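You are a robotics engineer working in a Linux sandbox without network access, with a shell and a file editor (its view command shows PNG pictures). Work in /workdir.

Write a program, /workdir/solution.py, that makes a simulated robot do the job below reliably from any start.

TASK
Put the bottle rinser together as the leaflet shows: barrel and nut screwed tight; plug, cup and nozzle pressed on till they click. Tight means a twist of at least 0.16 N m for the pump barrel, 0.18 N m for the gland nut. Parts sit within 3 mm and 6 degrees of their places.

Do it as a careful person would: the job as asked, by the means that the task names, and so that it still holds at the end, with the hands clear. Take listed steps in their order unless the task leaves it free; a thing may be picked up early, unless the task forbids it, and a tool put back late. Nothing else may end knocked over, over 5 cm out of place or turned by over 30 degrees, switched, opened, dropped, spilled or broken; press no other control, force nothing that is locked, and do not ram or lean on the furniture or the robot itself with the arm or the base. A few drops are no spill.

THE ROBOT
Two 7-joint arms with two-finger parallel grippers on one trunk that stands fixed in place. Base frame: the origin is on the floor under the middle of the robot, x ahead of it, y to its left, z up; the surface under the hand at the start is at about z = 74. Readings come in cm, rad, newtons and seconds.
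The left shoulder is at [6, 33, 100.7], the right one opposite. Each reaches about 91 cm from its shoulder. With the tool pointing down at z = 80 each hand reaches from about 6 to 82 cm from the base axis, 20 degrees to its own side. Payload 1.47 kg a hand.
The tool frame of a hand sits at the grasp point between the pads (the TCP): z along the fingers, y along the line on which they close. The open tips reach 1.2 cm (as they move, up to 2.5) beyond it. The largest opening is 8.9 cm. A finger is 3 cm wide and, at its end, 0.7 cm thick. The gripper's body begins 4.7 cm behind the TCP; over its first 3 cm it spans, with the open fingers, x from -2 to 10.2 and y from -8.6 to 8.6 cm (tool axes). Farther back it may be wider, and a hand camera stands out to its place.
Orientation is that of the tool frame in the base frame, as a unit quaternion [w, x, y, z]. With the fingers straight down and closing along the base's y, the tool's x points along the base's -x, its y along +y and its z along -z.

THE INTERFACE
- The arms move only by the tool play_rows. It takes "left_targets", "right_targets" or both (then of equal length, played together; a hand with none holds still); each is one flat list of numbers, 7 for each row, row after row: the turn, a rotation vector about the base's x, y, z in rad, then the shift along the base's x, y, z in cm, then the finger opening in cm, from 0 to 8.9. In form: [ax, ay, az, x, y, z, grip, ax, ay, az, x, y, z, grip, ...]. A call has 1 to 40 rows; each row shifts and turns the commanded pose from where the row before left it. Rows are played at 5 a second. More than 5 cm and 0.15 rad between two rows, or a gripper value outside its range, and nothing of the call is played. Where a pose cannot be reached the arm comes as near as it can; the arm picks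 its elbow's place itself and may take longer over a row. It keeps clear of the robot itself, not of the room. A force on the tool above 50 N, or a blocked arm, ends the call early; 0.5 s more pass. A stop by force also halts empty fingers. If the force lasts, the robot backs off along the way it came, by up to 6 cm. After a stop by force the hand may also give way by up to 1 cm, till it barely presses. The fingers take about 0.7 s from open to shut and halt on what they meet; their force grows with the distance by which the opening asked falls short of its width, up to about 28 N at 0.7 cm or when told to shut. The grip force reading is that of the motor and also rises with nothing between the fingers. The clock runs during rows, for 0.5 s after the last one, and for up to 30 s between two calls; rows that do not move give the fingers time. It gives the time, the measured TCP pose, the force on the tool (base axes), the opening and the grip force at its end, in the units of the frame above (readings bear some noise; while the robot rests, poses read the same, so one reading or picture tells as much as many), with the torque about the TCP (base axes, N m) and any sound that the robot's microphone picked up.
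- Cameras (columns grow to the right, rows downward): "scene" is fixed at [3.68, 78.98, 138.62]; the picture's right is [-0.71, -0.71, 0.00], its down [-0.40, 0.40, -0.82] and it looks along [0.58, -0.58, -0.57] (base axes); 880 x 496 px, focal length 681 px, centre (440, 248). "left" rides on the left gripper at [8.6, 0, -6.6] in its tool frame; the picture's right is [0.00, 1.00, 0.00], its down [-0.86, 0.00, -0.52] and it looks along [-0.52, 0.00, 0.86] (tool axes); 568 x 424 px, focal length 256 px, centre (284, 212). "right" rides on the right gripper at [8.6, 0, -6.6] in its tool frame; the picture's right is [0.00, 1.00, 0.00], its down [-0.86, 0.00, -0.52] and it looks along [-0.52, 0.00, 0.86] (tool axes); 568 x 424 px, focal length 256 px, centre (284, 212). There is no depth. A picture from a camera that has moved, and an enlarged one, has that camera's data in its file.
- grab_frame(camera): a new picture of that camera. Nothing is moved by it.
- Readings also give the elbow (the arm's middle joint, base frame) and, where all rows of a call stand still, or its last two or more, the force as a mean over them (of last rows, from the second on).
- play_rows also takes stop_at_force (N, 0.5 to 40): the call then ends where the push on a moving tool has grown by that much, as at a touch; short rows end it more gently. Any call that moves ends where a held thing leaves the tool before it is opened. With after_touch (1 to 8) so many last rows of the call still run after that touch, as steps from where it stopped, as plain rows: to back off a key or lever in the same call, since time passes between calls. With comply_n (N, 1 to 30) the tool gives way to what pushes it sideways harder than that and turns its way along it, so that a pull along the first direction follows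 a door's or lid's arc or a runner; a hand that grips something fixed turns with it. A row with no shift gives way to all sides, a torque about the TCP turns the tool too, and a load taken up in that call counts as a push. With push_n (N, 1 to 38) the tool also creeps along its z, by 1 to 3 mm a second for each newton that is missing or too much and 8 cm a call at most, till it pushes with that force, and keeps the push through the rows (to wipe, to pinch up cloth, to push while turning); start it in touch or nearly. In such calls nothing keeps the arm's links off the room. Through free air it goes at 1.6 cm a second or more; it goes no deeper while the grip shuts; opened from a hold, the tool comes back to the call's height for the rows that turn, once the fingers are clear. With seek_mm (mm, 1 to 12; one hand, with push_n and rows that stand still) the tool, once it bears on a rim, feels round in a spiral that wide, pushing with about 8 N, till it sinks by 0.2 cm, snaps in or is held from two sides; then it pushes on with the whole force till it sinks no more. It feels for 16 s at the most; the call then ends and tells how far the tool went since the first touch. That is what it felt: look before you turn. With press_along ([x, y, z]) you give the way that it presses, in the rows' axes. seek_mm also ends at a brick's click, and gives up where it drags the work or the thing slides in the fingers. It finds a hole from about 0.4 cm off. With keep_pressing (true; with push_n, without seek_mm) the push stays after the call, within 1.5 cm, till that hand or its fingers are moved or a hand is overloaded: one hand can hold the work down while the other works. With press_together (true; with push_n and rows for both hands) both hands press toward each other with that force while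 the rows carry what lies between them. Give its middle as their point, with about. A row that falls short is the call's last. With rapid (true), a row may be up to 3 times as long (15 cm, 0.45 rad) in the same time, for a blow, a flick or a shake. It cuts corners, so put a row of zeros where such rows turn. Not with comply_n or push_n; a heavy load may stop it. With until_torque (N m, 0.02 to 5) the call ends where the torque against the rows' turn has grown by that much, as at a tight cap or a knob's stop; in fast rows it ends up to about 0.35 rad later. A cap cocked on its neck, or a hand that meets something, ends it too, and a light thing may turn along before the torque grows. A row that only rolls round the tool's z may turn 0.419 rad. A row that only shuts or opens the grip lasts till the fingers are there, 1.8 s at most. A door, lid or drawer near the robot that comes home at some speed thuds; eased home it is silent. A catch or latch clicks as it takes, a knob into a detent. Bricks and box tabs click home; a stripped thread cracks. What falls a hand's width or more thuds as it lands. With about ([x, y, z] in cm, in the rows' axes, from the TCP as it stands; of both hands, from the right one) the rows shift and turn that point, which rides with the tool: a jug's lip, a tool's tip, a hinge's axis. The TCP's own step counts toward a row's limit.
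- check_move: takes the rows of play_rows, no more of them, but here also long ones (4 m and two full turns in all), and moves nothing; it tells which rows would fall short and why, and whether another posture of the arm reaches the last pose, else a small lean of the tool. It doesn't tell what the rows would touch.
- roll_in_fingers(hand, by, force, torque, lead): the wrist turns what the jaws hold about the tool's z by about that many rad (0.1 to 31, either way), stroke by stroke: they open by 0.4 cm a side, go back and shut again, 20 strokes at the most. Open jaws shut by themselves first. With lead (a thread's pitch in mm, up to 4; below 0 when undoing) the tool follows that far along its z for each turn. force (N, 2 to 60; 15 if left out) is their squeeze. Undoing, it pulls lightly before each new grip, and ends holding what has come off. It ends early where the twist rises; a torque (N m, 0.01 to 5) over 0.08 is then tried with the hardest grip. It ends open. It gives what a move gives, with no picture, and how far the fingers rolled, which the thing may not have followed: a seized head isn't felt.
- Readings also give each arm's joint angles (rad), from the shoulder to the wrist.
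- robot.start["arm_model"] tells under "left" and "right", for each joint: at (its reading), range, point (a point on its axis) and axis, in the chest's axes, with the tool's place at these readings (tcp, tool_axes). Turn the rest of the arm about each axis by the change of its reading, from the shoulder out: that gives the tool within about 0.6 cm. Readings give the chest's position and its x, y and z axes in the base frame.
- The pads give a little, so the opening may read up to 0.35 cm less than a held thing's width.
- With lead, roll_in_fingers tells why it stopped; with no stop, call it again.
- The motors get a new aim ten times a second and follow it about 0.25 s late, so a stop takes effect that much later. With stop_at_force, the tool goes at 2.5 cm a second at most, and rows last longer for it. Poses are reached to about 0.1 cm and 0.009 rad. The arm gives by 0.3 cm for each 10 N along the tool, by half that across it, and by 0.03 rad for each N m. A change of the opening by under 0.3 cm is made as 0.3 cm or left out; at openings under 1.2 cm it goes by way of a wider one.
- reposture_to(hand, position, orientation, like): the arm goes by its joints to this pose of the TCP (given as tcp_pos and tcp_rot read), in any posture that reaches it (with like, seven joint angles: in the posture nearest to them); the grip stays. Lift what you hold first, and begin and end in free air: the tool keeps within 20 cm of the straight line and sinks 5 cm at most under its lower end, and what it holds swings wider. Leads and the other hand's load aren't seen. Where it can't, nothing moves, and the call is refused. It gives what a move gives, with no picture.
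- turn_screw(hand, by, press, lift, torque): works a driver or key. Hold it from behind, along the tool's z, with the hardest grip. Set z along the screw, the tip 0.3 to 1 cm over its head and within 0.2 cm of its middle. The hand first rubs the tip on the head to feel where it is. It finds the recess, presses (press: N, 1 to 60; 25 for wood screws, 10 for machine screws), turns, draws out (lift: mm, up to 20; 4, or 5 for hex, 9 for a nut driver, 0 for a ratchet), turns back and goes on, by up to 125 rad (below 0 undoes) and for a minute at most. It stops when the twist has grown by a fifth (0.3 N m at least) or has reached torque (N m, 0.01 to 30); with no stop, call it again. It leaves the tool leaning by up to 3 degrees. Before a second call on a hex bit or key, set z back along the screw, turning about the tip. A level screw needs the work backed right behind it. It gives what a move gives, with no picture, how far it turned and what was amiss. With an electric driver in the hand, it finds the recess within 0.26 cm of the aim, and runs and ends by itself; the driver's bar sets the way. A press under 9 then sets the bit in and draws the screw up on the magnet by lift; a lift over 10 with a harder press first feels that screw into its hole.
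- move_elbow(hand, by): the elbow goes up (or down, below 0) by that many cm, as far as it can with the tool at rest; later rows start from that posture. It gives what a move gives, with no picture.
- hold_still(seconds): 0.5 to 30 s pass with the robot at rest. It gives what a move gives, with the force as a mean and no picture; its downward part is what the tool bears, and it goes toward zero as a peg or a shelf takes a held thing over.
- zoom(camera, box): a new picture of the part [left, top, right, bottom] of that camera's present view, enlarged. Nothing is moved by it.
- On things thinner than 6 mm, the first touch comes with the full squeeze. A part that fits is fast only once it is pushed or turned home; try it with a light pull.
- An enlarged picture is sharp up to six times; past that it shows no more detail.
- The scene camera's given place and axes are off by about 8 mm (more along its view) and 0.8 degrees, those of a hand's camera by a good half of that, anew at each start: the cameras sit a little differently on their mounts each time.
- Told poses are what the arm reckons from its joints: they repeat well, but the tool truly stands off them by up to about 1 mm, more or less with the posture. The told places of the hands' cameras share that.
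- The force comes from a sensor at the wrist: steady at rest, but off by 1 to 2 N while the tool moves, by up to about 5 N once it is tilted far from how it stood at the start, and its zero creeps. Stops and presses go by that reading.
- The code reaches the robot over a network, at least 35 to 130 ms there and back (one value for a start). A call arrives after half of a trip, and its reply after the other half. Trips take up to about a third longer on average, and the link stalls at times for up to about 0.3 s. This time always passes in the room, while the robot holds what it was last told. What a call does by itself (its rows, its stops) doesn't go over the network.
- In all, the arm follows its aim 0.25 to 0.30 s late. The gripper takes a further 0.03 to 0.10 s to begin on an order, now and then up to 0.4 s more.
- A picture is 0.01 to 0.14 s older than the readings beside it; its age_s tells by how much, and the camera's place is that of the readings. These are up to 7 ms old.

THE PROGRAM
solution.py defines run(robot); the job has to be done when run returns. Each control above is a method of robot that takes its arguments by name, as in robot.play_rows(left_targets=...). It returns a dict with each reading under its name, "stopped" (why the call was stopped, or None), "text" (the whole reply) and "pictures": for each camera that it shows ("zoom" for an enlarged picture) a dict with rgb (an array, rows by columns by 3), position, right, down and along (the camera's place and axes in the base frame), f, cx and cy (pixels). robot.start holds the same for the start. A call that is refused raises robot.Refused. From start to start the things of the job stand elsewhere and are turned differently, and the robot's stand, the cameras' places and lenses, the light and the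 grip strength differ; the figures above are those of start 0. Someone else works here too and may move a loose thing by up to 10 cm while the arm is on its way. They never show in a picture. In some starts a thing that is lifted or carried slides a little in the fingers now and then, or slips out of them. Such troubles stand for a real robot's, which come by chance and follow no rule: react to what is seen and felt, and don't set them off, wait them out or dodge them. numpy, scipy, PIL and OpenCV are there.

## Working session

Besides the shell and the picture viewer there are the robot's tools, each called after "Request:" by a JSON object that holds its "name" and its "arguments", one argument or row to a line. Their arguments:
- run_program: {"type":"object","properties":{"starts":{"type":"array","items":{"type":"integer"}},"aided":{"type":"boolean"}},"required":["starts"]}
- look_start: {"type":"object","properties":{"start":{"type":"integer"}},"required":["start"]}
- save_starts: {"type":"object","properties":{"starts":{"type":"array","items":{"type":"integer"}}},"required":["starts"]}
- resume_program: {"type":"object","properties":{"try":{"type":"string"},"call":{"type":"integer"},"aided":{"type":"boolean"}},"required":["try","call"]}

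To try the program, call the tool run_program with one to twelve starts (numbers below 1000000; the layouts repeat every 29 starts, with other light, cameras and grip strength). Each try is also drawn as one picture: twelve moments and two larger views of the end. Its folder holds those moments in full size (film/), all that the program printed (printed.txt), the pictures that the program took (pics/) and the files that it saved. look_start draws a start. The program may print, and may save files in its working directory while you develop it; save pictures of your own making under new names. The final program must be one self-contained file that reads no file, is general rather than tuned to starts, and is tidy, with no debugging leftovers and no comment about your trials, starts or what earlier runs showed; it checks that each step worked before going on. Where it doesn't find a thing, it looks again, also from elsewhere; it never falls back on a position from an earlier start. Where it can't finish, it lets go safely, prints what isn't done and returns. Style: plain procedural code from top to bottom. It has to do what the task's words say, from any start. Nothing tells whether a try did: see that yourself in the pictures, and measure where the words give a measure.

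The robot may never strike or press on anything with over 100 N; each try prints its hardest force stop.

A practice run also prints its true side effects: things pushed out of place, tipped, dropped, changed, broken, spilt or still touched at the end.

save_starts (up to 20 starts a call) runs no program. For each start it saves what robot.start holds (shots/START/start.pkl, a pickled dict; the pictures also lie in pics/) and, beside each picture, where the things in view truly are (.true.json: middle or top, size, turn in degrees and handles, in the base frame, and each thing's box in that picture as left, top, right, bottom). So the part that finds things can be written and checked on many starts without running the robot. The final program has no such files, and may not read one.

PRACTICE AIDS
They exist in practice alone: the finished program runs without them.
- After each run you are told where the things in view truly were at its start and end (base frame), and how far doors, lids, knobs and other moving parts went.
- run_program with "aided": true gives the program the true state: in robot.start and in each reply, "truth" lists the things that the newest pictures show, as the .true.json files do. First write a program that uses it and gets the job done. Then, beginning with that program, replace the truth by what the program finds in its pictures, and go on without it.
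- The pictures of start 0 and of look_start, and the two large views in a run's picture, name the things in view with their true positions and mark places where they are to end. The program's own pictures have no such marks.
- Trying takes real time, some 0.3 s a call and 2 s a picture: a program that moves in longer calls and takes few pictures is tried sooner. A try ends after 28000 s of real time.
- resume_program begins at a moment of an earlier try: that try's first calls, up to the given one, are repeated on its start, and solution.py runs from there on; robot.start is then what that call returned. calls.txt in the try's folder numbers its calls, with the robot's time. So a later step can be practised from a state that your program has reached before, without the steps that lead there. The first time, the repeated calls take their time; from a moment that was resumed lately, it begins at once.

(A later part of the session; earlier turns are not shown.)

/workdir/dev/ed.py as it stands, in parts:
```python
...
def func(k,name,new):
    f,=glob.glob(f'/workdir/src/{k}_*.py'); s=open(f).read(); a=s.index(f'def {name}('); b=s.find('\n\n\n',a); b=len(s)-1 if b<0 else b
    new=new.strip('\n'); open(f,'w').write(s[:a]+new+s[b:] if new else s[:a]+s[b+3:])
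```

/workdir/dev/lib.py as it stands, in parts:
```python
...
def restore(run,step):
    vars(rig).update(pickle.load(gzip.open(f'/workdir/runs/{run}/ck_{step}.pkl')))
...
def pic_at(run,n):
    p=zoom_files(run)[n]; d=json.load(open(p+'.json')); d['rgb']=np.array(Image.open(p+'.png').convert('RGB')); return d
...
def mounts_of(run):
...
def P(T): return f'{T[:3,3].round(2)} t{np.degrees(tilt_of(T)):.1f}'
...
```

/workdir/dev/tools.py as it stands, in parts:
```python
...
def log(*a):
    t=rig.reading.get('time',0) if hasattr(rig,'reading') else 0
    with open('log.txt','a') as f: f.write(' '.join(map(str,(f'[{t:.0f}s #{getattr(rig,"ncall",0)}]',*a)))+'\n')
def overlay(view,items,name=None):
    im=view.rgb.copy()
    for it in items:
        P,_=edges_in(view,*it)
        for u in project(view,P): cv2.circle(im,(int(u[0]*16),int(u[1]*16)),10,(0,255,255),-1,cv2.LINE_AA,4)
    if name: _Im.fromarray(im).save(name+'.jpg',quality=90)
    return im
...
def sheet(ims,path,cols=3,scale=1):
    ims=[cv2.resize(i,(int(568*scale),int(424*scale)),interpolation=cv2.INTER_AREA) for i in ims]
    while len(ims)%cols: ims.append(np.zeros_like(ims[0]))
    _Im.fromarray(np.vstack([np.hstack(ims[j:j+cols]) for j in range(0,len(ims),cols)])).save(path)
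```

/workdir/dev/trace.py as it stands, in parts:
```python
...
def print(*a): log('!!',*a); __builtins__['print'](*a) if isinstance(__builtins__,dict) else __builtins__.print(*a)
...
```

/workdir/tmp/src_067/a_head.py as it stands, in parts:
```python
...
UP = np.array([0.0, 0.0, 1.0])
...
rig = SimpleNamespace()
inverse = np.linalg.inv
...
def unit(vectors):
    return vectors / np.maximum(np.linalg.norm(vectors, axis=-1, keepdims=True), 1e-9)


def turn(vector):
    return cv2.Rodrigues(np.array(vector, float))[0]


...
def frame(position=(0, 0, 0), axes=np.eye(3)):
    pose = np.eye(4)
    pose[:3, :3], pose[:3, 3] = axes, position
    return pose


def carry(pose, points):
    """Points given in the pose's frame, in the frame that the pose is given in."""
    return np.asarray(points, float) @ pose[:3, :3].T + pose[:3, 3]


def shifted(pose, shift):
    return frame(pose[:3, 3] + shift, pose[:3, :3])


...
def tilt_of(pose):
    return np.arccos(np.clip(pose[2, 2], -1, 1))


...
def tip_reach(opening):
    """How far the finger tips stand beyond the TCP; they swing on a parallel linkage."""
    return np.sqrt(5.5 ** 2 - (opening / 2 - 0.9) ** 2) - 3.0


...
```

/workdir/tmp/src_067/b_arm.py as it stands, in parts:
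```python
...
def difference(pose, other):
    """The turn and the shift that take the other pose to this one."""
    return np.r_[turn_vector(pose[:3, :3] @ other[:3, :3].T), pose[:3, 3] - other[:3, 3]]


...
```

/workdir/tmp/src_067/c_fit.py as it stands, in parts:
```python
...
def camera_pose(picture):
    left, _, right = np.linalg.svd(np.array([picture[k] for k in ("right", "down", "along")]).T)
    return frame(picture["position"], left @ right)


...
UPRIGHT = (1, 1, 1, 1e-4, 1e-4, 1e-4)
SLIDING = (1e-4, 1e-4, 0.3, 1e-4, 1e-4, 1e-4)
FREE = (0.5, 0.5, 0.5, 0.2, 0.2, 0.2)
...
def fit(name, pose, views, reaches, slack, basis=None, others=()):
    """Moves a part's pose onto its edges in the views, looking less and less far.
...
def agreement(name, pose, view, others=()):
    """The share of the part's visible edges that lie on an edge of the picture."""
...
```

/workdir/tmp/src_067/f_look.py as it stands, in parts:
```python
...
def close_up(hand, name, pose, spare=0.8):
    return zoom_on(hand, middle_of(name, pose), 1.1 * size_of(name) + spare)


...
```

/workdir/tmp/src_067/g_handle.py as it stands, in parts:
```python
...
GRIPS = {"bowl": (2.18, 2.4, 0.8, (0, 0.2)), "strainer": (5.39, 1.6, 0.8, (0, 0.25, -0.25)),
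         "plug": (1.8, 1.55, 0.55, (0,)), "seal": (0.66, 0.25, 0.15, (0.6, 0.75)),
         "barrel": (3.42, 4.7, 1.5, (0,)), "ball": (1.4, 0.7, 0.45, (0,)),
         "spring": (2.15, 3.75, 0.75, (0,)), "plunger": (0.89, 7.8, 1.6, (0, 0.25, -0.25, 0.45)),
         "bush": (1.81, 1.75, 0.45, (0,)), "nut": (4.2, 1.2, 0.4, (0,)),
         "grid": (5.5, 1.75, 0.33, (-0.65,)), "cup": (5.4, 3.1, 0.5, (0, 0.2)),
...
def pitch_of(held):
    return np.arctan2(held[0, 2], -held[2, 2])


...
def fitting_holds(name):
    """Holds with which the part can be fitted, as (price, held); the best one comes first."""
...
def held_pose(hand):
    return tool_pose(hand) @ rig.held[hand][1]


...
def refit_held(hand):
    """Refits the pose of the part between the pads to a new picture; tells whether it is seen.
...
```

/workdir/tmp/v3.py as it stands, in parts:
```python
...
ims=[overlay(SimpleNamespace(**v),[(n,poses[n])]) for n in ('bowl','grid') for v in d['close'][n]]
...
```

```bash
cd /workdir && grep -A30 '== screw_on nut' runs/068_start122/log.txt | head -20; grep -A12 '== lay_in bush' runs/068_start117/log.txt; cat > tmp/n1.py <<'EOF'
exec(open('/workdir/dev/lib.py').read())
ref,run='068_start122','067_start122'
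restore(ref,'nut'); off,mount=mounts_of(ref); print(off.keys())
def va(n,hand,opening=8.9):
    p=pic_at(run,n); tool=camera_pose(p)@inverse(off[hand])
    return SimpleNamespace(hand=hand,rgb=p['rgb'],f=p['f'],blurred={},tool=tool,centre=np.array([p['cx'],p['cy']])-0.5,camera=tool@mount[hand],opening=opening)
for n in (604,617,621,642,646): 
    d=pic_at(run,n); print(n,{k:v for k,v in d.items() if k!='rgb'})
EOF
python3 tmp/n1.py; sed -n 1,400p src/c_fit.py
```

```text
[943s #600] == screw_on nut cpu 55
[953s #606]   look nut [55.04 -8.94 74.93] t25.4 scores [0.77]
[953s #606]   take nut right pitch -0.00 lean 25 roll 0 clear 0.60 [0.00 0.00 3.17]
[966s #616]     held nut gap 4.2 27.9 moved [0.01 -0.01 0.01] 0.0deg agree [0.66 0.18 0.34 0.25 0.22 0.17 0.16 0.52 0.34]
[972s #620]     held nut gap 4.2 27.8 moved [0.00 -0.00 0.00] 0.0deg agree [0.66 0.13 0.21 0.24 0.24 0.21 0.21 0.21 0.18 0.55 0.38]
[972s #621]     hover nut bowl moved [-0.01 -0.00] 0.70
[972s #622]     guide nut [-0.01 0.01] [0.70 0.37 0.49 0.70 0.52 0.40]
[984s #628]   enter nut [0. 0.] True [0.02 0.02 9.56] t0.1 F [-0.6 -0.4 0.1]
[998s #637]     screwed nut [-0.01 0.02 9.48] t0.2 0.77 [36.60 0.01]
[1026s #651]     screwed nut [-0.01 0.02 9.25] t0.1 0.78 [36.88 0.05]
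[1050s #663]     screwed nut [-0.00 0.02 9.05] t0.1 0.75 [37.13 -0.04]
[1073s #675]     screwed nut [-0.00 0.02 8.88] t0.1 0.76 [37.24 -0.01]
[1094s #685]     screwed nut [-0.00 0.01 8.68] t0.1 0.74 [37.30 0.03]
[1106s #690]        play_rows right {'until_torque': 0.08} [38.38 -0.74 84.69] stopped in row 28 (right hand): the torque grew by the amount asked
[1114s #695]     screwed nut [-0.00 0.02 8.54] t0.1 0.76 [37.27 0.18]
[1142s #719]   tighten 0.25 [0.00 0.17 0.18 0.18 0.23 0.21 0.25 0.26 0.28 0.02] z [0.0 -0.0 -0.0 -0.1 -0.1 -0.2 -0.2 -0.2 -0.2 -0.2]
[1142s #721]     screwed nut [-0.01 0.02 8.53] t0.1 0.75 [37.25 0.22]
[1142s #721] == park right cpu 58
[1148s #723] !! The rinser is together.
[1148s #723] END cpu 58
[992s #649] == lay_in bush cpu 57
[1002s #655]   look bush [60.09 -18.77 75.00] t0.0 scores [0.79]
[1002s #655]   take bush right pitch -0.00 lean 0 roll 0 clear 0.60 [0.00 0.00 3.80]
[1014s #665]     held bush gap 1.81 28.2 moved [0.01 0.01 0.01] 0.0deg agree [0.60 0.17 0.22 0.20 0.18 0.11 0.10 0.09 0.14 0.13 0.46 0.36]
[1021s #669]     held bush gap 1.81 28.4 moved [-0.00 0.00 -0.00] 0.0deg agree [0.62 0.17 0.23 0.22 0.15 0.12 0.12 0.13 0.14 0.14 0.51 0.41]
[1021s #670]     hover bush bowl moved [-0.04 -0.02] 0.75
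[1021s #671]     guide bush [0.07 0.04] [0.76 0.60 0.67 0.76 0.72 0.57]
[1038s #685]       align 6 0.007
[1043s #686]        play_rows right {'stop_at_force': 3} [35.57 8.77 87.14] stopped in row 22 (right hand): touch; the commanded pose now lies on the row's line, as far along as the tool got
[1044s #687]   enter bush [0. 0.] True [-0.01 -0.01 9.31] t0.2 F [-1.1 -0.4 0.0]
[1058s #700]   inspect bush [0.03 0.07 8.91] t0.7 [0.62 0.66] true 
[1058s #700] == screw_on nut cpu 60
[1068s #706]   look nut [61.97 -25.28 74.00] t0.0 scores [0.71]
dict_keys(['left', 'right'])
604 {'position': [53.08, 4.08, 96.99], 'right': [0.9912, 0.1318, -0.0002], 'down': [0.1129, -0.8486, 0.5167], 'along': [0.068, -0.5123, -0.8561], 'f': 1138.6, 'cx': 281.8, 'cy': 207.6, 'age_s': 0.031}
617 {'position': [58.61, -9.01, 89.96], 'right': [-0.0455, -0.9989, 0.0005], 'down': [-0.9941, 0.0453, 0.0987], 'along': [-0.0986, 0.0039, -0.9952], 'f': 748.1, 'cx': 278.0, 'cy': 63.4, 'age_s': 0.055}
621 {'position': [44.73, 2.22, 106.73], 'right': [0.255, -0.967, 0.0035], 'down': [-0.8298, -0.217, 0.5141], 'along': [-0.4963, -0.1339, -0.8577], 'f': 787.7, 'cx': 279.8, 'cy': 75.3, 'age_s': 0.052}
642 {'position': [44.95, 2.3, 95.18], 'right': [0.2549, -0.9669, 0.0071], 'down': [-0.8265, -0.2141, 0.5205], 'along': [-0.5018, -0.1385, -0.8538], 'f': 409.3, 'cx': 282.0, 'cy': 251.5, 'age_s': 0.037}
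646 {'position': [44.09, 4.31, 106.57], 'right': [0.4961, -0.8683, -0.0011], 'down': [-0.7404, -0.4236, 0.5219], 'along': [-0.4537, -0.258, -0.853], 'f': 788.3, 'cx': 279.4, 'cy': 75.7, 'age_s': 0.025}

# ---------------------------------------------------------------- pictures

def camera_pose(picture):
    left, _, right = np.linalg.svd(np.array([picture[k] for k in ("right", "down", "along")]).T)
    return frame(picture["position"], left @ right)


def view_of(hand, picture):
    """A hand camera's picture with its calibrated camera and the tool's pose."""
    tool = frame(rig.reading[hand + "_tcp_pos"], camera_pose(picture)[:3, :3] @ CAMERA_AXES.T)
    return SimpleNamespace(hand=hand, rgb=picture["rgb"], f=picture["f"], blurred={}, tool=tool,
                           centre=np.array([picture["cx"], picture["cy"]]) - 0.5,
                           camera=tool @ rig.mount[hand], opening=opening_of(hand))


def project(view, points):
    local = carry(inverse(view.camera), points)
    return view.centre + view.f * local[..., :2] / np.maximum(local[..., 2:], 0.1)


def zoom_on(hand, middle, radius):
    """An enlarged picture that shows a ball of this radius round the middle."""
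    size, f = rig.picture_size[hand], rig.focal[hand]
    local = carry(inverse(tool_pose(hand) @ rig.mount[hand]), middle)
    depth = max(local[2], 1.0)
    half = size * np.clip(f * radius * np.linalg.norm(local) / depth ** 2 / size[1], 1 / 12, 0.5)
    centre = np.clip(size / 2 + f * local[:2] / depth, half, size - half)
    box = np.clip(np.r_[centre - half, centre + half], 0, np.r_[size, size])
    return view_of(hand, call("zoom", camera=hand, box=box.tolist())["pictures"]["zoom"])


def blurred(view, sigma):
    level = int(np.clip(round(2 * np.log2(sigma / 0.7)), 0, 8))
    if level not in view.blurred:
        view.blurred[level] = cv2.GaussianBlur(view.rgb, (0, 0), 0.7 * 2 ** (level / 2))
    return view.blurred[level]


def log_colours(view, sigma, dark=4):
    return np.log(cv2.GaussianBlur(view.rgb.astype(np.float32), (0, 0), max(sigma, 0.7)) + dark)


def sample(image, pixels):
    return cv2.remap(image, pixels.astype(np.float32), None, cv2.INTER_LINEAR,
                     borderMode=cv2.BORDER_REPLICATE)


# ---------------------------------------------------------------- fitting a part to its edges

ON_TABLE = (1, 1, 1e-4, 1e-4, 1e-4, 0.05)
SETTLED = (0.5, 0.5, 0.002, 0.001, 0.001, 0.2)
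UPRIGHT = (1, 1, 1, 1e-4, 1e-4, 1e-4)
SLIDING = (1e-4, 1e-4, 0.3, 1e-4, 1e-4, 1e-4)
FREE = (0.5, 0.5, 0.5, 0.2, 0.2, 0.2)


def behind_section(section, points, eye):
    """Which points a body of revolution hides from the eye, all in the body's frame."""
    ray = eye - points
    rise = np.where(np.abs(ray[:, 2:]) < 1e-3, 1e-3, ray[:, 2:])
    (radius, height), (widen, climb) = section[:-1].T, np.diff(section, axis=0).T
    first, further = (height - points[:, 2:]) / rise, climb / rise
    x, y = points[:, :1] + first * ray[:, :1], points[:, 1:2] + first * ray[:, 1:2]
    dx, dy = further * ray[:, :1], further * ray[:, 1:2]
    a = dx * dx + dy * dy - widen * widen
    a = np.where(np.abs(a) < 1e-12, 1e-12, a)
    b = x * dx + y * dy - radius * widen
    square = b * b - a * (x * x + y * y - radius * radius)
    hidden = np.zeros(a.shape, bool)
    for sign in (-1, 1):
        share = (-b + sign * np.sqrt(np.maximum(square, 0))) / a
        along = first + share * further
        hidden |= (square > 0) & (share >= 0) & (share <= 1) & (along > 1e-4) & (along < 1)
    return hidden.any(axis=1)


def behind_parts(parts, points, eye):
    hidden, rays = np.zeros(len(points), bool), unit(points - eye)
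    for name, pose in parts:
        middle = middle_of(name, pose) - eye
        near = ~hidden & (middle @ middle - (rays @ middle) ** 2 < size_of(name) ** 2)
        if near.any():
            to_part = inverse(pose)
            hidden[near] = behind_section(SECTIONS[name], carry(to_part, points[near]), carry(to_part, eye))
    return hidden


def behind_fingers(view, points, margin=0.05):
    to_tool = inverse(view.tool)
    eye = carry(to_tool, view.camera[:3, 3])
    ray = (carry(to_tool, points) - eye + 1e-9)[:, None, None]
    ends = (finger_boxes(view.opening) + [[-margin], [margin]] - eye) / ray
    enter, leave = ends.min(axis=2).max(axis=2), ends.max(axis=2).min(axis=2)
    return ((enter < leave) & (enter > 0) & (enter < 1)).any(axis=1)


def section_edges(section, eye):
    """Points and directions of a body's creases and outline that the eye sees, in its frame."""
    steps = np.diff(section, axis=0)
    normals = unit(np.c_[steps[:, 1], -steps[:, 0]])
    found = []
    for index, ((radius, height), (widen, climb)) in enumerate(zip(section, steps)):
        if radius > 0:
            angles = np.linspace(0, 2 * np.pi, int(np.clip(40 * radius, 24, 120)), endpoint=False)
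            normal = unit(normals[index] + normals[index - 1] + 1e-6)
            found.append(np.c_[angles, np.tile([radius, height, *normal, 0, 1, 0],
                                               (len(angles), 1))])
        if climb > 0.2:
            cosine = (radius + widen * (eye[2] - height) / climb) / (np.hypot(*eye[:2]) + 1e-6)
            shares = np.linspace(0.1, 0.9, int(np.clip(7 * np.hypot(widen, climb), 2, 30)))
            for sign in (-1, 1) if abs(cosine) < 1 else ():
                angle = np.arctan2(eye[1], eye[0]) + sign * np.arccos(cosine)
                found.append(np.c_[np.full(len(shares), angle),
                                   section[index] + shares[:, None] * steps[index],
                                   np.tile([*normals[index], widen, 0, climb], (len(shares), 1))])
    angles, radii, heights, outward, upward, *direction = np.concatenate(found).T[:, :, None]
    out = np.c_[np.cos(angles), np.sin(angles), 0 * angles]
    points = radii * out + heights * UP
    directions = direction[0] * out + direction[1] * np.cross(UP, out) + direction[2] * UP
    seen = ~behind_section(section, points + 0.006 * (outward * out + upward * UP), eye)
    return points[seen], unit(directions[seen])


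def line_edges(corners):
    points = np.linspace(corners[:-1], corners[1:], 60, axis=1)
    return points.reshape(-1, 3), np.repeat(unit(np.diff(corners, axis=0)), 60, axis=0)


def part_edges(name, eye):
    """The edges of a part that the eye sees, in the part's frame."""
    if name == "leaflet":
        return line_edges(LEAFLET)
    if name in BOARDS:
        points, directions = line_edges(rim_of(name))
        facing = (np.cross(directions, UP) * (eye - points)).sum(axis=1) > 0
        return np.r_[points, points[facing] - UP], np.r_[directions, directions[facing]]
    if name == "ball":
        angles = np.linspace(0, 2 * np.pi, 60, endpoint=False)
        ring = np.array([heading(a) for a in angles]) @ tipped(unit(eye - 0.7 * UP)).T
        return 0.7 * (UP + ring), np.cross(unit(eye), ring)
    points, directions = section_edges(SECTIONS[name], eye)
    if name == "grid":
        more = section_edges(SECTIONS["hub"], eye)
        seen = ~behind_section(SECTIONS["hub"], points, eye) & (points[:, 2] > 0.5)
        return np.r_[points[seen], more[0]], np.r_[directions[seen], more[1]]
    return points, directions


def edges_in(view, name, pose, others=()):
    """The part's edges in the base frame, less those that are hidden or outside the picture."""
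    eye = view.camera[:3, 3]
    points, directions = part_edges(name, carry(inverse(pose), eye))
    points, directions = carry(pose, points), directions @ pose[:3, :3].T
    pixels = project(view, points)
    seen = ((pixels > 3) & (pixels < np.array(view.rgb.shape[1::-1]) - 4)).all(axis=1)
    seen &= ~behind_fingers(view, points)
    seen[seen] = ~behind_parts(others, points[seen], eye)
    return points[seen], directions[seen]


def match_edges(view, points, directions, reach):
    """Looks across each model edge for an edge of the picture, about this far.

    Gives the way across the edge in space, how far the picture's edge lies that way, and its
    strength from 0 to 1.
    """
    if not len(points):
        return np.zeros((0, 3)), np.zeros(0), np.zeros(0)
    pixels = project(view, points)
    along = unit(project(view, points + 0.01 * directions) - pixels)
    across = np.c_[-along[:, 1], along[:, 0]]
    depth = (points - view.camera[:3, 3]) @ view.camera[:3, 2]
    slope = np.c_[across * view.f, -(across * (pixels - view.centre)).sum(axis=1)]
    slope = slope @ view.camera[:3, :3].T / depth[:, None]
    scale = np.linalg.norm(slope, axis=1)
    step = max(reach * np.median(scale) / 7, 0.5)
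    offsets = np.arange(-9, 10) * step
    line = pixels[:, None] + across[:, None] * offsets[:, None]
    colours = np.mean([sample(blurred(view, 0.9 * step), line + along[:, None] * aside)
                       for aside in np.array([-1.5, 0, 1.5]) * max(step, 1.5)], axis=0)
    change = np.linalg.norm(colours[:, 2:] - colours[:, :-2], axis=2)
    before, here, after = change[:, :-2], change[:, 1:-1], change[:, 2:]
    where = offsets[2:-2] + step * (after - before) / np.maximum(4 * here - 2 * (after + before), 1e-6)
    strength = here ** 2 / (here ** 2 + 8 ** 2) * (here >= before) * (here >= after)
    best = (strength * here ** 0.3 * np.exp(-0.5 * (where / (3.5 * step)) ** 2)).argmax(axis=1)
    pick = np.arange(len(best)), best
    return slope / scale[:, None], np.where(strength[pick] > 0, where[pick], 0) / scale, strength[pick]


def robust_step(slopes, misses, strengths, reach, slack, so_far):
    """The change of the unknowns that best removes the misses, with outliers weighed down."""
    change = np.zeros(len(slack))
    for tolerance in reach * np.array([1, 0.5, 0.33, 0.33]):
        weights = strengths / (1 + ((misses - slopes @ change) / tolerance) ** 2) ** 2 / (2 * reach) ** 2
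        change = np.linalg.solve(slopes.T @ (slopes * weights[:, None]) + np.diag(slack ** -2.0),
                                 slopes.T @ (weights * misses) - so_far / slack ** 2)
    return change


def motion_slopes(points, ways, basis):
    """How far points go along their ways as they shift along and turn about the basis's axes."""
    return np.c_[ways @ basis[:3, :3], np.cross(points - basis[:3, 3], ways) @ basis[:3, :3]]


def nudge(change):
    return frame(change[:3], turn(change[3:]))


def fit(name, pose, views, reaches, slack, basis=None, others=()):
    """Moves a part's pose onto its edges in the views, looking less and less far.

    The slack says how freely it shifts along and turns about the axes of the basis.
    """
    if basis is None:
        basis = frame(middle_of(name, pose) if name in SECTIONS else pose[:3, 3])
    start, total = pose, np.zeros(6)
    for reach in np.repeat(reaches, 2):
        slopes, misses, strengths = [], [], []
        for view in views:
            points, directions = edges_in(view, name, pose, others)
            ways, miss, strength = match_edges(view, points, directions, reach)
            slopes.append(motion_slopes(points, ways, basis @ frame(total[:3])))
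            misses.append(miss)
            strengths.append(strength)
        total += robust_step(np.concatenate(slopes), np.concatenate(misses),
                             np.concatenate(strengths), reach, np.array(slack, float), total)
        pose = basis @ nudge(total) @ inverse(basis) @ start
    return pose


def agreement(name, pose, view, others=()):
    """The share of the part's visible edges that lie on an edge of the picture."""
    points, directions = edges_in(view, name, pose, others)
    if len(points) < 20:
        return 0.0
    tolerance = max(0.03, 1.2 * np.linalg.norm(pose[:3, 3] - view.camera[:3, 3]) / view.f)
    _, misses, strengths = match_edges(view, points, directions, 1.5 * tolerance)
    return float(np.mean(strengths * np.exp(-0.5 * (misses / tolerance) ** 2)))
```

```bash
cd /workdir && cat > tmp/n1.py <<'EOF'
exec(open('/workdir/dev/lib.py').read())
ref,run='068_start122','067_start122'
restore(ref,'nut'); off,mount=mounts_of(ref)
def va(n,hand,opening=8.9):
    p=pic_at(run,n); tool=camera_pose(p)@inverse(off[hand])
    return SimpleNamespace(hand=hand,rgb=p['rgb'],f=p['f'],blurred={},tool=tool,centre=np.array([p['cx'],p['cy']])-0.5,camera=tool@mount[hand],opening=opening)
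h='right'; held0=fitting_holds('nut')[0][1]; ims=[]
for n in (617,621,646,661,693,710):
    v=va(n,h,4.2); best=[]
    for sl in (0,-0.2,0.2,0.4):
      for sw in (0,0.15,-0.15):
        st=v.tool@frame([0,0,sl+2.0],turn([0,sw,0]))@frame([0,0,-2.0])@held0
        p=fit('nut',st,[v],(0.3,0.15,0.07,0.04,0.03),FREE); best.append((agreement('nut',p,v),p))
    s,p=max(best,key=lambda x:x[0]); hd=inverse(v.tool)@p
    print(n,'tool',v.tool[:3,3].round(2),'lean',np.degrees(np.arccos(-v.tool[2,2])).round(1),'held',hd[:3,3].round(2),'pitch',np.degrees(pitch_of(hd)).round(1),'roll',np.degrees(hd[1,2]).round(1),round(s,2),'world',P(p))
    ims.append(overlay(v,[('nut',p)]))
print(held0[:3,3])
for n in (622,642,647,657,662,674,679,689,694,706,711):
    v=va(n,h,4.2); b=fit('bowl',frame([36.3,0,74]),[v],(0.8,0.4,0.2,0.1,0.05),UPRIGHT); print(n,'tool',v.tool[:3,3].round(2),'bowl',b[:3,3].round(2),round(agreement('bowl',b,v),2),'nut(nominal)',(v.tool@held0)[:3,3].round(2), 'tilt',np.degrees(tilt_of(v.tool@held0)).round(1))
sheet(ims,'/workdir/tmp/a.png')
EOF
python3 tmp/n1.py
```

```text
617 tool [53.69 -8.74 80.27] lean 25.5 held [ 0.13 -0.07  3.61] pitch 2.5 roll 2.5 0.65 world [55.36 -8.74 77.07] t23.1
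621 tool [ 36.41   0.06 100.07] lean 0.3 held [-0.01 -0.01  3.76] pitch 6.2 roll 0.3 0.68 world [36.41  0.06 96.31] t6.0
646 tool [36.55  0.07 99.99] lean 0.3 held [-0.02 -0.01  3.78] pitch 6.2 roll 0.1 0.71 world [36.5   0.06 96.21] t6.5
661 tool [ 36.46   0.12 100.03] lean 0.4 held [-0.03 -0.01  3.79] pitch 6.3 roll 0.2 0.71 world [36.42  0.09 96.24] t6.4
693 tool [ 36.55   0.09 100.06] lean 0.3 held [-0.03 -0.01  3.79] pitch 6.3 roll 0.2 0.72 world [36.51  0.07 96.27] t6.5
710 tool [ 36.37   0.11 100.11] lean 0.1 held [-0.04 -0.01  3.81] pitch 6.5 roll 0.2 0.71 world [36.33  0.09 96.3 ] t6.6
[0.    0.    3.167]
622 tool [ 36.41   0.06 100.07] bowl [36.33  0.04 74.  ] 0.51 nut(nominal) [36.43  0.05 96.9 ] tilt 0.3
642 tool [36.59  0.1  88.59] bowl [36.34  0.03 73.99] 0.43 nut(nominal) [36.58  0.08 85.42] tilt 0.5
647 tool [36.55  0.07 99.99] bowl [36.32  0.05 74.  ] 0.54 nut(nominal) [36.53  0.06 96.82] tilt 0.3
657 tool [36.51  0.05 88.54] bowl [36.32  0.03 73.99] 0.47 nut(nominal) [36.49  0.04 85.37] tilt 0.3
662 tool [ 36.46   0.12 100.03] bowl [36.31  0.02 74.01] 0.53 nut(nominal) [36.46  0.1  96.87] tilt 0.4
674 tool [36.48  0.17 88.6 ] bowl [36.29  0.05 74.  ] 0.47 nut(nominal) [36.49  0.15 85.44] tilt 0.4
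679 tool [ 36.5    0.1  100.03] bowl [36.32  0.02 74.  ] 0.53 nut(nominal) [36.49  0.1  96.86] tilt 0.3
689 tool [36.56 -0.04 88.7 ] bowl [36.31  0.02 74.02] 0.47 nut(nominal) [36.56 -0.06 85.53] tilt 0.4
694 tool [ 36.55   0.09 100.06] bowl [36.33  0.03 74.01] 0.52 nut(nominal) [36.54  0.07 96.89] tilt 0.3
706 tool [36.4   0.11 88.59] bowl [36.32  0.04 74.  ] 0.46 nut(nominal) [36.4   0.09 85.42] tilt 0.3
711 tool [ 36.37   0.11 100.11] bowl [36.31  0.02 74.02] 0.54 nut(nominal) [36.37  0.1  96.94] tilt 0.1
```

View /workdir/tmp/a.png

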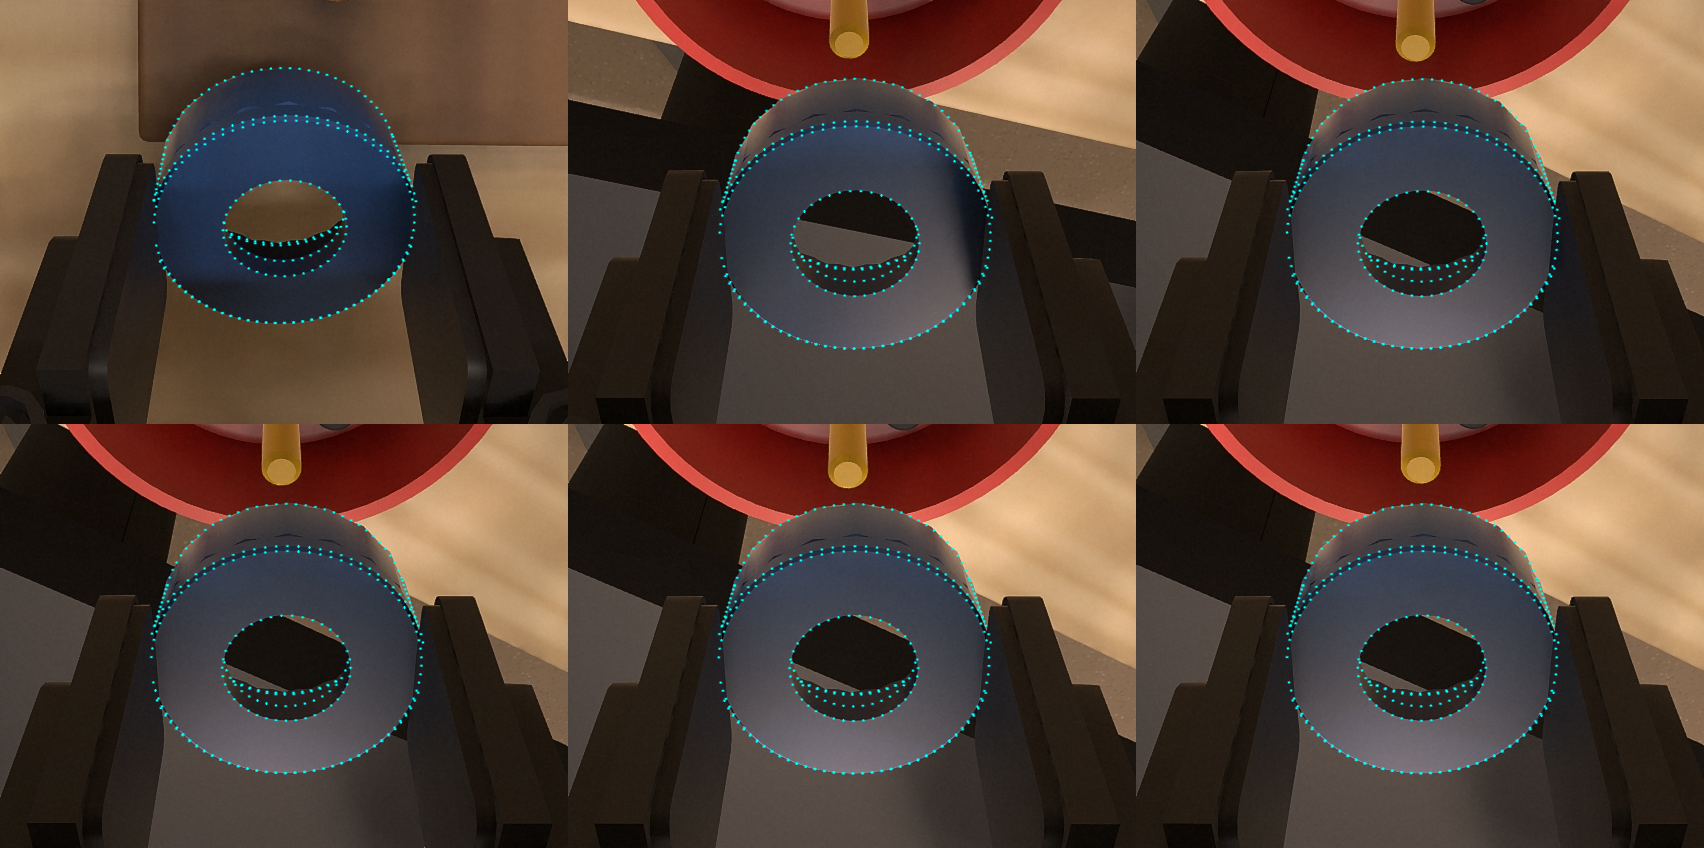

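```bash
cd /workdir && python3 - <<'EOF'
import glob,re,collections
C=collections.defaultdict(collections.Counter); B=[]
for f in sorted(glob.glob('runs/0[3-6]*/log.txt')):
    n=0
    for l in open(f):
        m=re.search(r'enter (\w+) \[.*?\] (True|False)',l)
        if m:
            n+=1
            if m[2]=='True': C[m[1]][n]+=1; n=0
        elif ' take ' in l: 
            if n: C['fail'][n]+=1
            n=0
        m=re.search(r'inspect bush \[(\S+) (\S+) (\S+)\] t(\S+)',l)
        if m: B.append(float(m[3]))
for k,c in C.items(): print(k,sorted(c.items()))
print(sorted(B)[-15:],len(B))
E=[float(m[1]) for f in glob.glob('runs/0[3-6]*/log.txt') for m in re.finditer(r'enter bush .* True \[\S+ \S+ (\S+)\]',open(f).read())]
print(sorted(E))
EOF
cat > tmp/n2.py <<'EOF'
exec(open('/workdir/dev/lib.py').read())
ref,run='068_start122','067_start122'
restore(ref,'nut'); off,mount=mounts_of(ref)
def va(n,hand,opening=8.9):
    p=pic_at(run,n); tool=camera_pose(p)@inverse(off[hand])
    return SimpleNamespace(hand=hand,rgb=p['rgb'],f=p['f'],blurred={},tool=tool,centre=np.array([p['cx'],p['cy']])-0.5,camera=tool@mount[hand],opening=opening)
h='right'; rig.held[h]=('nut',fitting_holds('nut')[0][1])
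for n in (617,621,646,661,678,693,710):
    v=va(n,h,4.2); close_up=lambda *a:v; held_pose=lambda h:v.tool@rig.held[h][1]
    r=refit_held(h); hd=rig.held[h][1]
    print(n,r,hd[:3,3].round(2),np.degrees(pitch_of(hd)).round(1),round(agreement('nut',v.tool@hd,v),2))
EOF
python3 tmp/n2.py; sed -n 1,347p src/d_find.py | sed -n 200,347p
```

```text
strainer [(1, 45), (2, 1)]
plug [(1, 44)]
seal [(1, 46), (2, 1)]
barrel [(1, 36), (2, 2)]
ball [(1, 40)]
spring [(1, 37), (2, 2), (7, 1), (11, 1)]
plunger [(1, 35)]
bush [(1, 33)]
nut [(1, 30), (2, 1), (6, 1)]
grid [(1, 30)]
cup [(1, 30)]
nozzle [(1, 30)]
fail [(1, 1), (11, 9)]
[8.9, 8.9, 8.9, 8.9, 8.91, 8.91, 8.91, 8.91, 8.92, 8.92, 8.92, 8.93, 8.93, 8.94, 8.95] 48
[8.74, 8.8, 8.8, 8.81, 8.81, 8.82, 8.82, 8.83, 8.83, 8.83, 8.83, 8.84, 8.86, 8.86, 8.86, 8.87, 8.88, 8.89, 8.89, 8.9, 8.9, 8.9, 8.93, 8.94, 9.0, 9.31, 9.32, 9.33, 9.33, 9.33, 9.34, 9.34, 9.35, 9.36, 9.37, 9.37, 9.38, 9.39, 9.4, 9.42, 9.43]
617 False [0.   0.   3.17] -0.0 0.1
621 True [ 0.   -0.01  3.7 ] 0.0 0.36
646 True [ 0.   -0.02  3.71] 0.0 0.38
661 True [ 0.01 -0.03  3.71] 0.0 0.38
678 True [ 0.01 -0.04  3.71] 0.0 0.38
693 True [ 0.01 -0.04  3.71] 0.0 0.38
710 True [ 0.01 -0.04  3.71] 0.0 0.38
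def fit_outline(name, planes, axes, floor=TABLE + 0.6, firmness=0.02):
    """For each axis, where the part's middle lies within the planes, and how well it fits."""
    planes = np.r_[planes, [[0, 0, -1, -floor, firmness]]]
    normals, weights = planes[:, :3], planes[:, 4]
    wanted = planes[:, 3] - extent_of(name, axes, normals)
    tolerance = 0.07 + 0.025 * size_of(name)
    trust = np.ones_like(wanted)
    for width in (8, 4, 2, 1.5):
        weighted = (trust * weights)[:, None] * normals.T
        middles = np.linalg.solve(weighted @ normals, weighted @ wanted[..., None])[..., 0]
        misses = (middles @ normals.T - wanted) / tolerance
        trust = 1 / (1 + (misses / width) ** 2) ** 2
        trust[:, -1] = 1
    quality = (1 / (1 + misses[:, :-1] ** 2)) @ weights[:-1] / (0.3 + 0.7 * weights[:-1]).sum()
    return middles, quality / (1 + (misses[:, -1] * tolerance / 2.5) ** 4)


def fit_anywhere(name, planes, axes):
    """As fit_outline, for a part that lies on the table or on what is in the bowl."""
    fits = [fit_outline(name, planes, axes)]
    if "bowl" in rig.fitted:
        middles, quality = fit_outline(name, planes, axes, max(floor_under(rig.bowl[:3, 3]), TABLE + 2.2))
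        fits.append((middles, quality * (np.linalg.norm(middles[:, :2] - rig.bowl[:2, 3], axis=1) < 8)))
    return max(fits, key=lambda found: found[1].max())


def pose_from(name, middle, axis):
    return frame(middle - axis * height_of(name) / 2, tipped(axis))


def covered_in(view, name):
    """Where the fingers, or things that could be taken for the part, are in the picture."""
    clouds = [carry(rig.leaflet, LEAFLET)] if COLOURS[name] in ("white", "steel") else []
    if name == "ball":
        clouds += [(carry(pose, surface_of(other, 0.5)) + 0.25 * CIRCLE[::8, None]).reshape(-1, 3)
                   for other, pose in things("ball")
                   if other != "bowl" and unit(pose[:3, 3] - view.camera[:3, 3]) @ view.camera[:3, 2] > 0.4]
    return finger_mask(view) | polygons_of(view, clouds)


def on_table(point):
    """Whether a part could be there; the leaflet shows pictures of all of them."""
    ahead, aside, _ = carry(inverse(rig.leaflet), point)
    return 20 < point[0] < 95 and abs(point[1]) < 75 and (ahead < -0.6 or abs(aside) > 24)


def sightings_of(name, views):
    """Patches in the shape of the part as (quality, middle, view's index, planes), best first."""
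    found, axes = [], axes_to_try(name, 150)
    for index, view in enumerate(views):
        for planes in outlines_in(view, COLOURS[name], covered_in(view, name)):
            if fit_anywhere(name, planes, axes[::12])[1].max() > 0.1:
                middles, quality = fit_anywhere(name, planes, axes)
                found.append((quality.max(), middles[quality.argmax()], index, planes))
    found = [s for s in found if s[0] > 0.25 and on_table(s[1])]
    return sorted(found, key=lambda s: -s[0])


def in_sight(view, point, share=0.48):
    pixel = project(view, point) / view.rgb.shape[1::-1]
    return (abs(pixel - 0.5) < share).all() and not behind_fingers(view, point[None], 0.2)[0]


def ball_places(views):
    """Small pale and glittering spots as (score, pose), best first."""
    points = np.stack(np.meshgrid(np.arange(24, 88, 0.15), np.arange(-55, 65, 0.15), [0],
                                  indexing="ij"), axis=-1)[:, :, 0]
    floor = cv2.morphologyEx(floor_under(points), cv2.MORPH_OPEN, disc(8))
    points[..., 2] = floor + 0.95
    total, count = np.zeros((2,) + floor.shape)
    for view in views:
        picture = log_colours(view, 1)
        free = np.pad(1 - covered_in(view, "ball")[1:-1, 1:-1], 1).astype(np.float32)
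        pale = np.clip(picture[..., 2] - picture[..., 0], -0.8, 0)
        pale, glitter, free = np.moveaxis(sample(np.dstack([pale, speckle_in(view), free]),
                                                 project(view, points)), 2, 0)
        paler = cv2.GaussianBlur((pale - np.median(pale[free > 0])) * free, (0, 0), 10)
        on_cloth = cv2.dilate(paler, np.ones((41, 41))) > 0.15
        pale, glitter = (cv2.morphologyEx(cv2.GaussianBlur(layer, (0, 0), 1.6), cv2.MORPH_TOPHAT, disc(6))
                         for layer in (pale, glitter))
        free = cv2.erode(free, disc(1))
        total += np.tanh(3.2 * np.sqrt(pale * glitter)) * free * np.where(on_cloth, 0.5, 1)
        count += free
    score, found = total / np.maximum(count, 1.5), []
    for _ in range(5):
        best = np.unravel_index(score.argmax(), score.shape)
        found.append((score[best], frame([*points[best][:2], floor[best]])))
        cv2.circle(score, (int(best[1]), int(best[0])), 12, 0, -1)
    return found


def best_pose(name, planes, views, presence):
    """The pose that best explains the planes and the views' edges, as (score, pose)."""
    axes, options = axes_to_try(name, 3000), []
    middles, quality = fit_anywhere(name, planes, axes)
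    left = quality * (quality > 0.6 * quality.max())
    while left.max() > 0 and len(options) < 4:
        best = left.argmax()
        left *= axes @ axes[best] < 0.9
        options.append((quality[best], pose_from(name, middles[best], axes[best]), FREE))
    for floor in np.unique(floor_under(middles[quality.argmax()] + CIRCLE))[:3]:
        for chosen in (axes[:1], -axes[:1], np.r_[CIRCLE, CIRCLE @ turn(UP * np.pi / 32)]):
            middles, quality = fit_outline(name, planes, chosen, floor, 1e4)
            best = quality.argmax()
            if quality[best] > 0.4 * options[0][0] and chosen[best, 2] > axes[-1, 2] - 0.01:
                options.append((quality[best], pose_from(name, middles[best], chosen[best]), SETTLED))
    if name == "barrel":
        # Its wall takes on the colour of the table, so that only its top may be in the outline.
        quality, pose, _ = options[0]
        top = max(pose[:3, 3], carry(pose, UP * height_of(name)), key=lambda end: end[2])
        for foot in top + np.r_[[0 * UP], 0.8 * CIRCLE[::6]]:
            pose = frame([*foot[:2], np.median(floor_under(foot + 2.6 * CIRCLE))])
            options.append((quality, fit(name, pose, views, (0.6,), ON_TABLE), SETTLED))
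    results = []
    for quality, pose, slack in options:
        score = quality * presence
        if name != "spring":
            pose = fit(name, pose, views, (0.25, 0.12, 0.06), slack)
            score = 0.3 * score + 0.7 * np.mean([agreement(name, pose, view) for view in views])
        score *= 0.3 + 0.7 * np.mean([in_sight(view, middle_of(name, pose), 0.5) for view in views])
        score *= 1 - 0.4 * min(rest_error(name, pose), 0.7) - 0.08 * (pose[2, 2] < -0.7)
        score *= 1.05 if slack == SETTLED else 0.8 if name == "spring" and tilt_of(pose) < 0.2 else 1
        results.append((score, pose))
    return max(results, key=lambda result: result[0])


def locate(name, views):
    """The part's most likely poses in these views as (score, pose), best first."""
    if name == "ball":
        return ball_places(views)
    sightings, used, results = sightings_of(name, views), set(), []

    def showing(seed):
        """The sightings whose patches cover the middle of this one, which comes first."""
        return [seed] + [k for k, (*_, planes) in enumerate(sightings)
                         if (planes[:, :3] @ sightings[seed][1] - planes[:, 3]).max() < 0.4]

    for seed in range(len(sightings)):
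        if seed in used or len(results) == 4:
            continue
        alike = [k for k in showing(seed) if sightings[k][2] == sightings[seed][2]]
        near = max(map(showing, alike[:6]), key=lambda some: len({sightings[k][2] for k in some}))
        used.update(alike + near)
        spot, group = sightings[near[0]][1], dict(sightings[k][2:] for k in reversed(near))
        seeing = [view for index, view in enumerate(views) if index in group or in_sight(view, spot)]
        presence = len(group) / max(len(seeing), 2)
        results.append(best_pose(name, np.concatenate(list(group.values())), seeing, presence))
    return sorted(results, key=lambda result: -result[0])
```

```bash
cd /workdir && cp src/g_handle.py tmp/g_old.py && python3 - <<'EOF'
import sys; sys.path.insert(0,'dev')
from ed import *
func('g','refit_held','''
def refit_held(hand):
    """Refits the pose of the part between the pads to a new picture; tells whether it is seen.

    One picture says little about distance, so unless the part has clearly slid or swung round,
    it is moved only across the line of sight.
    """
    name, held = rig.held[hand]
    view = close_up(hand, name, shifted(held_pose(hand), -0.3 * UP), 1)
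    pose, gripped = view.tool @ held, carry(view.tool, [0, 0, tip_reach(GRIPS[name][0]) - 0.4])
    sight, across = unit(gripped - view.camera[:3, 3]), view.tool[:3, 1]
    basis = frame(gripped, np.c_[np.cross(across, sight), across, sight])

    def refitted(start, swing=1e-4):
        slack = (0.1, 0.05, 0.3 if name == "seal" else 1e-4, 1e-4, swing, 1e-4)
        return start if name == "spring" else fit(name, start, [view], (0.1, 0.05, 0.03), slack, basis)

    options = [(0, refitted(pose))]
    if name == "seal":
        options += [(0, refitted(shifted(pose, 0.15 * k * basis[:3, 0]))) for k in (-3, -2, -1, 1, 2)]
    for slide in np.arange(-0.55, GRIPS[name][2] + 0.9, 0.17) if name != "seal" else ():
        slid = fit(name, shifted(pose, -slide * UP), [view], (0.1, 0.05, 0.03), SLIDING)
        if abs(slid[2, 3] - pose[2, 3]) > 0.15:
            options.append((0.04, refitted(slid)))
    for swing in (0, 0.15, -0.15) if name not in ("spring", "seal") else ():
        start = basis @ frame(axes=turn([0, swing, 0])) @ inverse(basis) @ pose
        swung = refitted(start, 0.1)
        angle = np.linalg.norm(difference(swung, pose)[:3])
        if angle > 0.02:
            options.append((0.06 + 0.4 * angle, swung))
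        options += [(0.18, fit(name, shifted(start, -slide * UP), [view], (0.3, 0.15, 0.07, 0.04, 0.03),
                               (0.5, 0.1, 0.5, 1e-4, 0.2, 1e-4), basis)) for slide in (0, 0.4)]
    score, pose = max(((agreement(name, option, view) - doubt, option) for doubt, option in options),
                      key=lambda option: option[0])
    if score > 0.25:
        rig.held[hand] = name, inverse(view.tool) @ pose
    return score > 0.25 or name == "spring"
''')
EOF
python3 tmp/n2.py; nproc; for d in runs/0[3-6]*/; do [ -f $d/log.txt ] && [ -f $d/ck_bowl.pkl ] && [ -d $d/pics ] && echo -n "$(basename $d):$(grep -c ' held ' $d/log.txt) "; done
```

```text
617 True [ 0.14 -0.03  3.6 ] 2.7 0.57
621 True [ 0.15 -0.02  3.61] 2.7 0.52
646 True [ 0.15 -0.02  3.61] 2.7 0.55
661 True [ 0.15 -0.02  3.61] 2.7 0.54
678 True [ 0.15 -0.03  3.61] 2.7 0.54
693 True [ 0.15 -0.03  3.61] 2.7 0.54
710 True [ 0.16 -0.03  3.61] 2.7 0.54
2
032_start0:22 034_start1:49 034_start10:18 034_start11:28 034_start12:42 034_start2:35 034_start3:6 034_start4:8 034_start5:28 034_start6:34 034_start7:9 034_start8:34 035_start10:46 035_start12:26 035_start4:27 035_start5:2 036_start10:2 036_start12:4 036_start4:16 037_start1:31 037_start10:30 037_start11:34 037_start12:33 037_start3:7 037_start4:51 037_start5:38 037_start7:36 037_start8:30 037_start9:10 038_start13:30 038_start14:42 038_start15:31 038_start16:28 038_start17:36 038_start18:27 038_start19:28 038_start3:9 038_start6:28 038_start9:31 039_start29:14 039_start30:141 039_start31:17 039_start32:19 039_start33:7 039_start36:38 039_start37:43 039_start39:5 039_start40:36 039_start43:54 042_start34:28 042_start35:28 042_start38:28 042_start41:30 042_start42:31 042_start44:28 042_start45:28 042_start46:12 042_start47:45 042_start48:28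 044_start58:26 044_start59:29 044_start60:29 044_start61:30 044_start62:28 044_start65:31 044_start66:28 044_start68:12 044_start69:30 044_start72:26 047_start25:10 047_start27:15 057_start100:16 061_start128:8 068_start117:28 068_start122:22 
```

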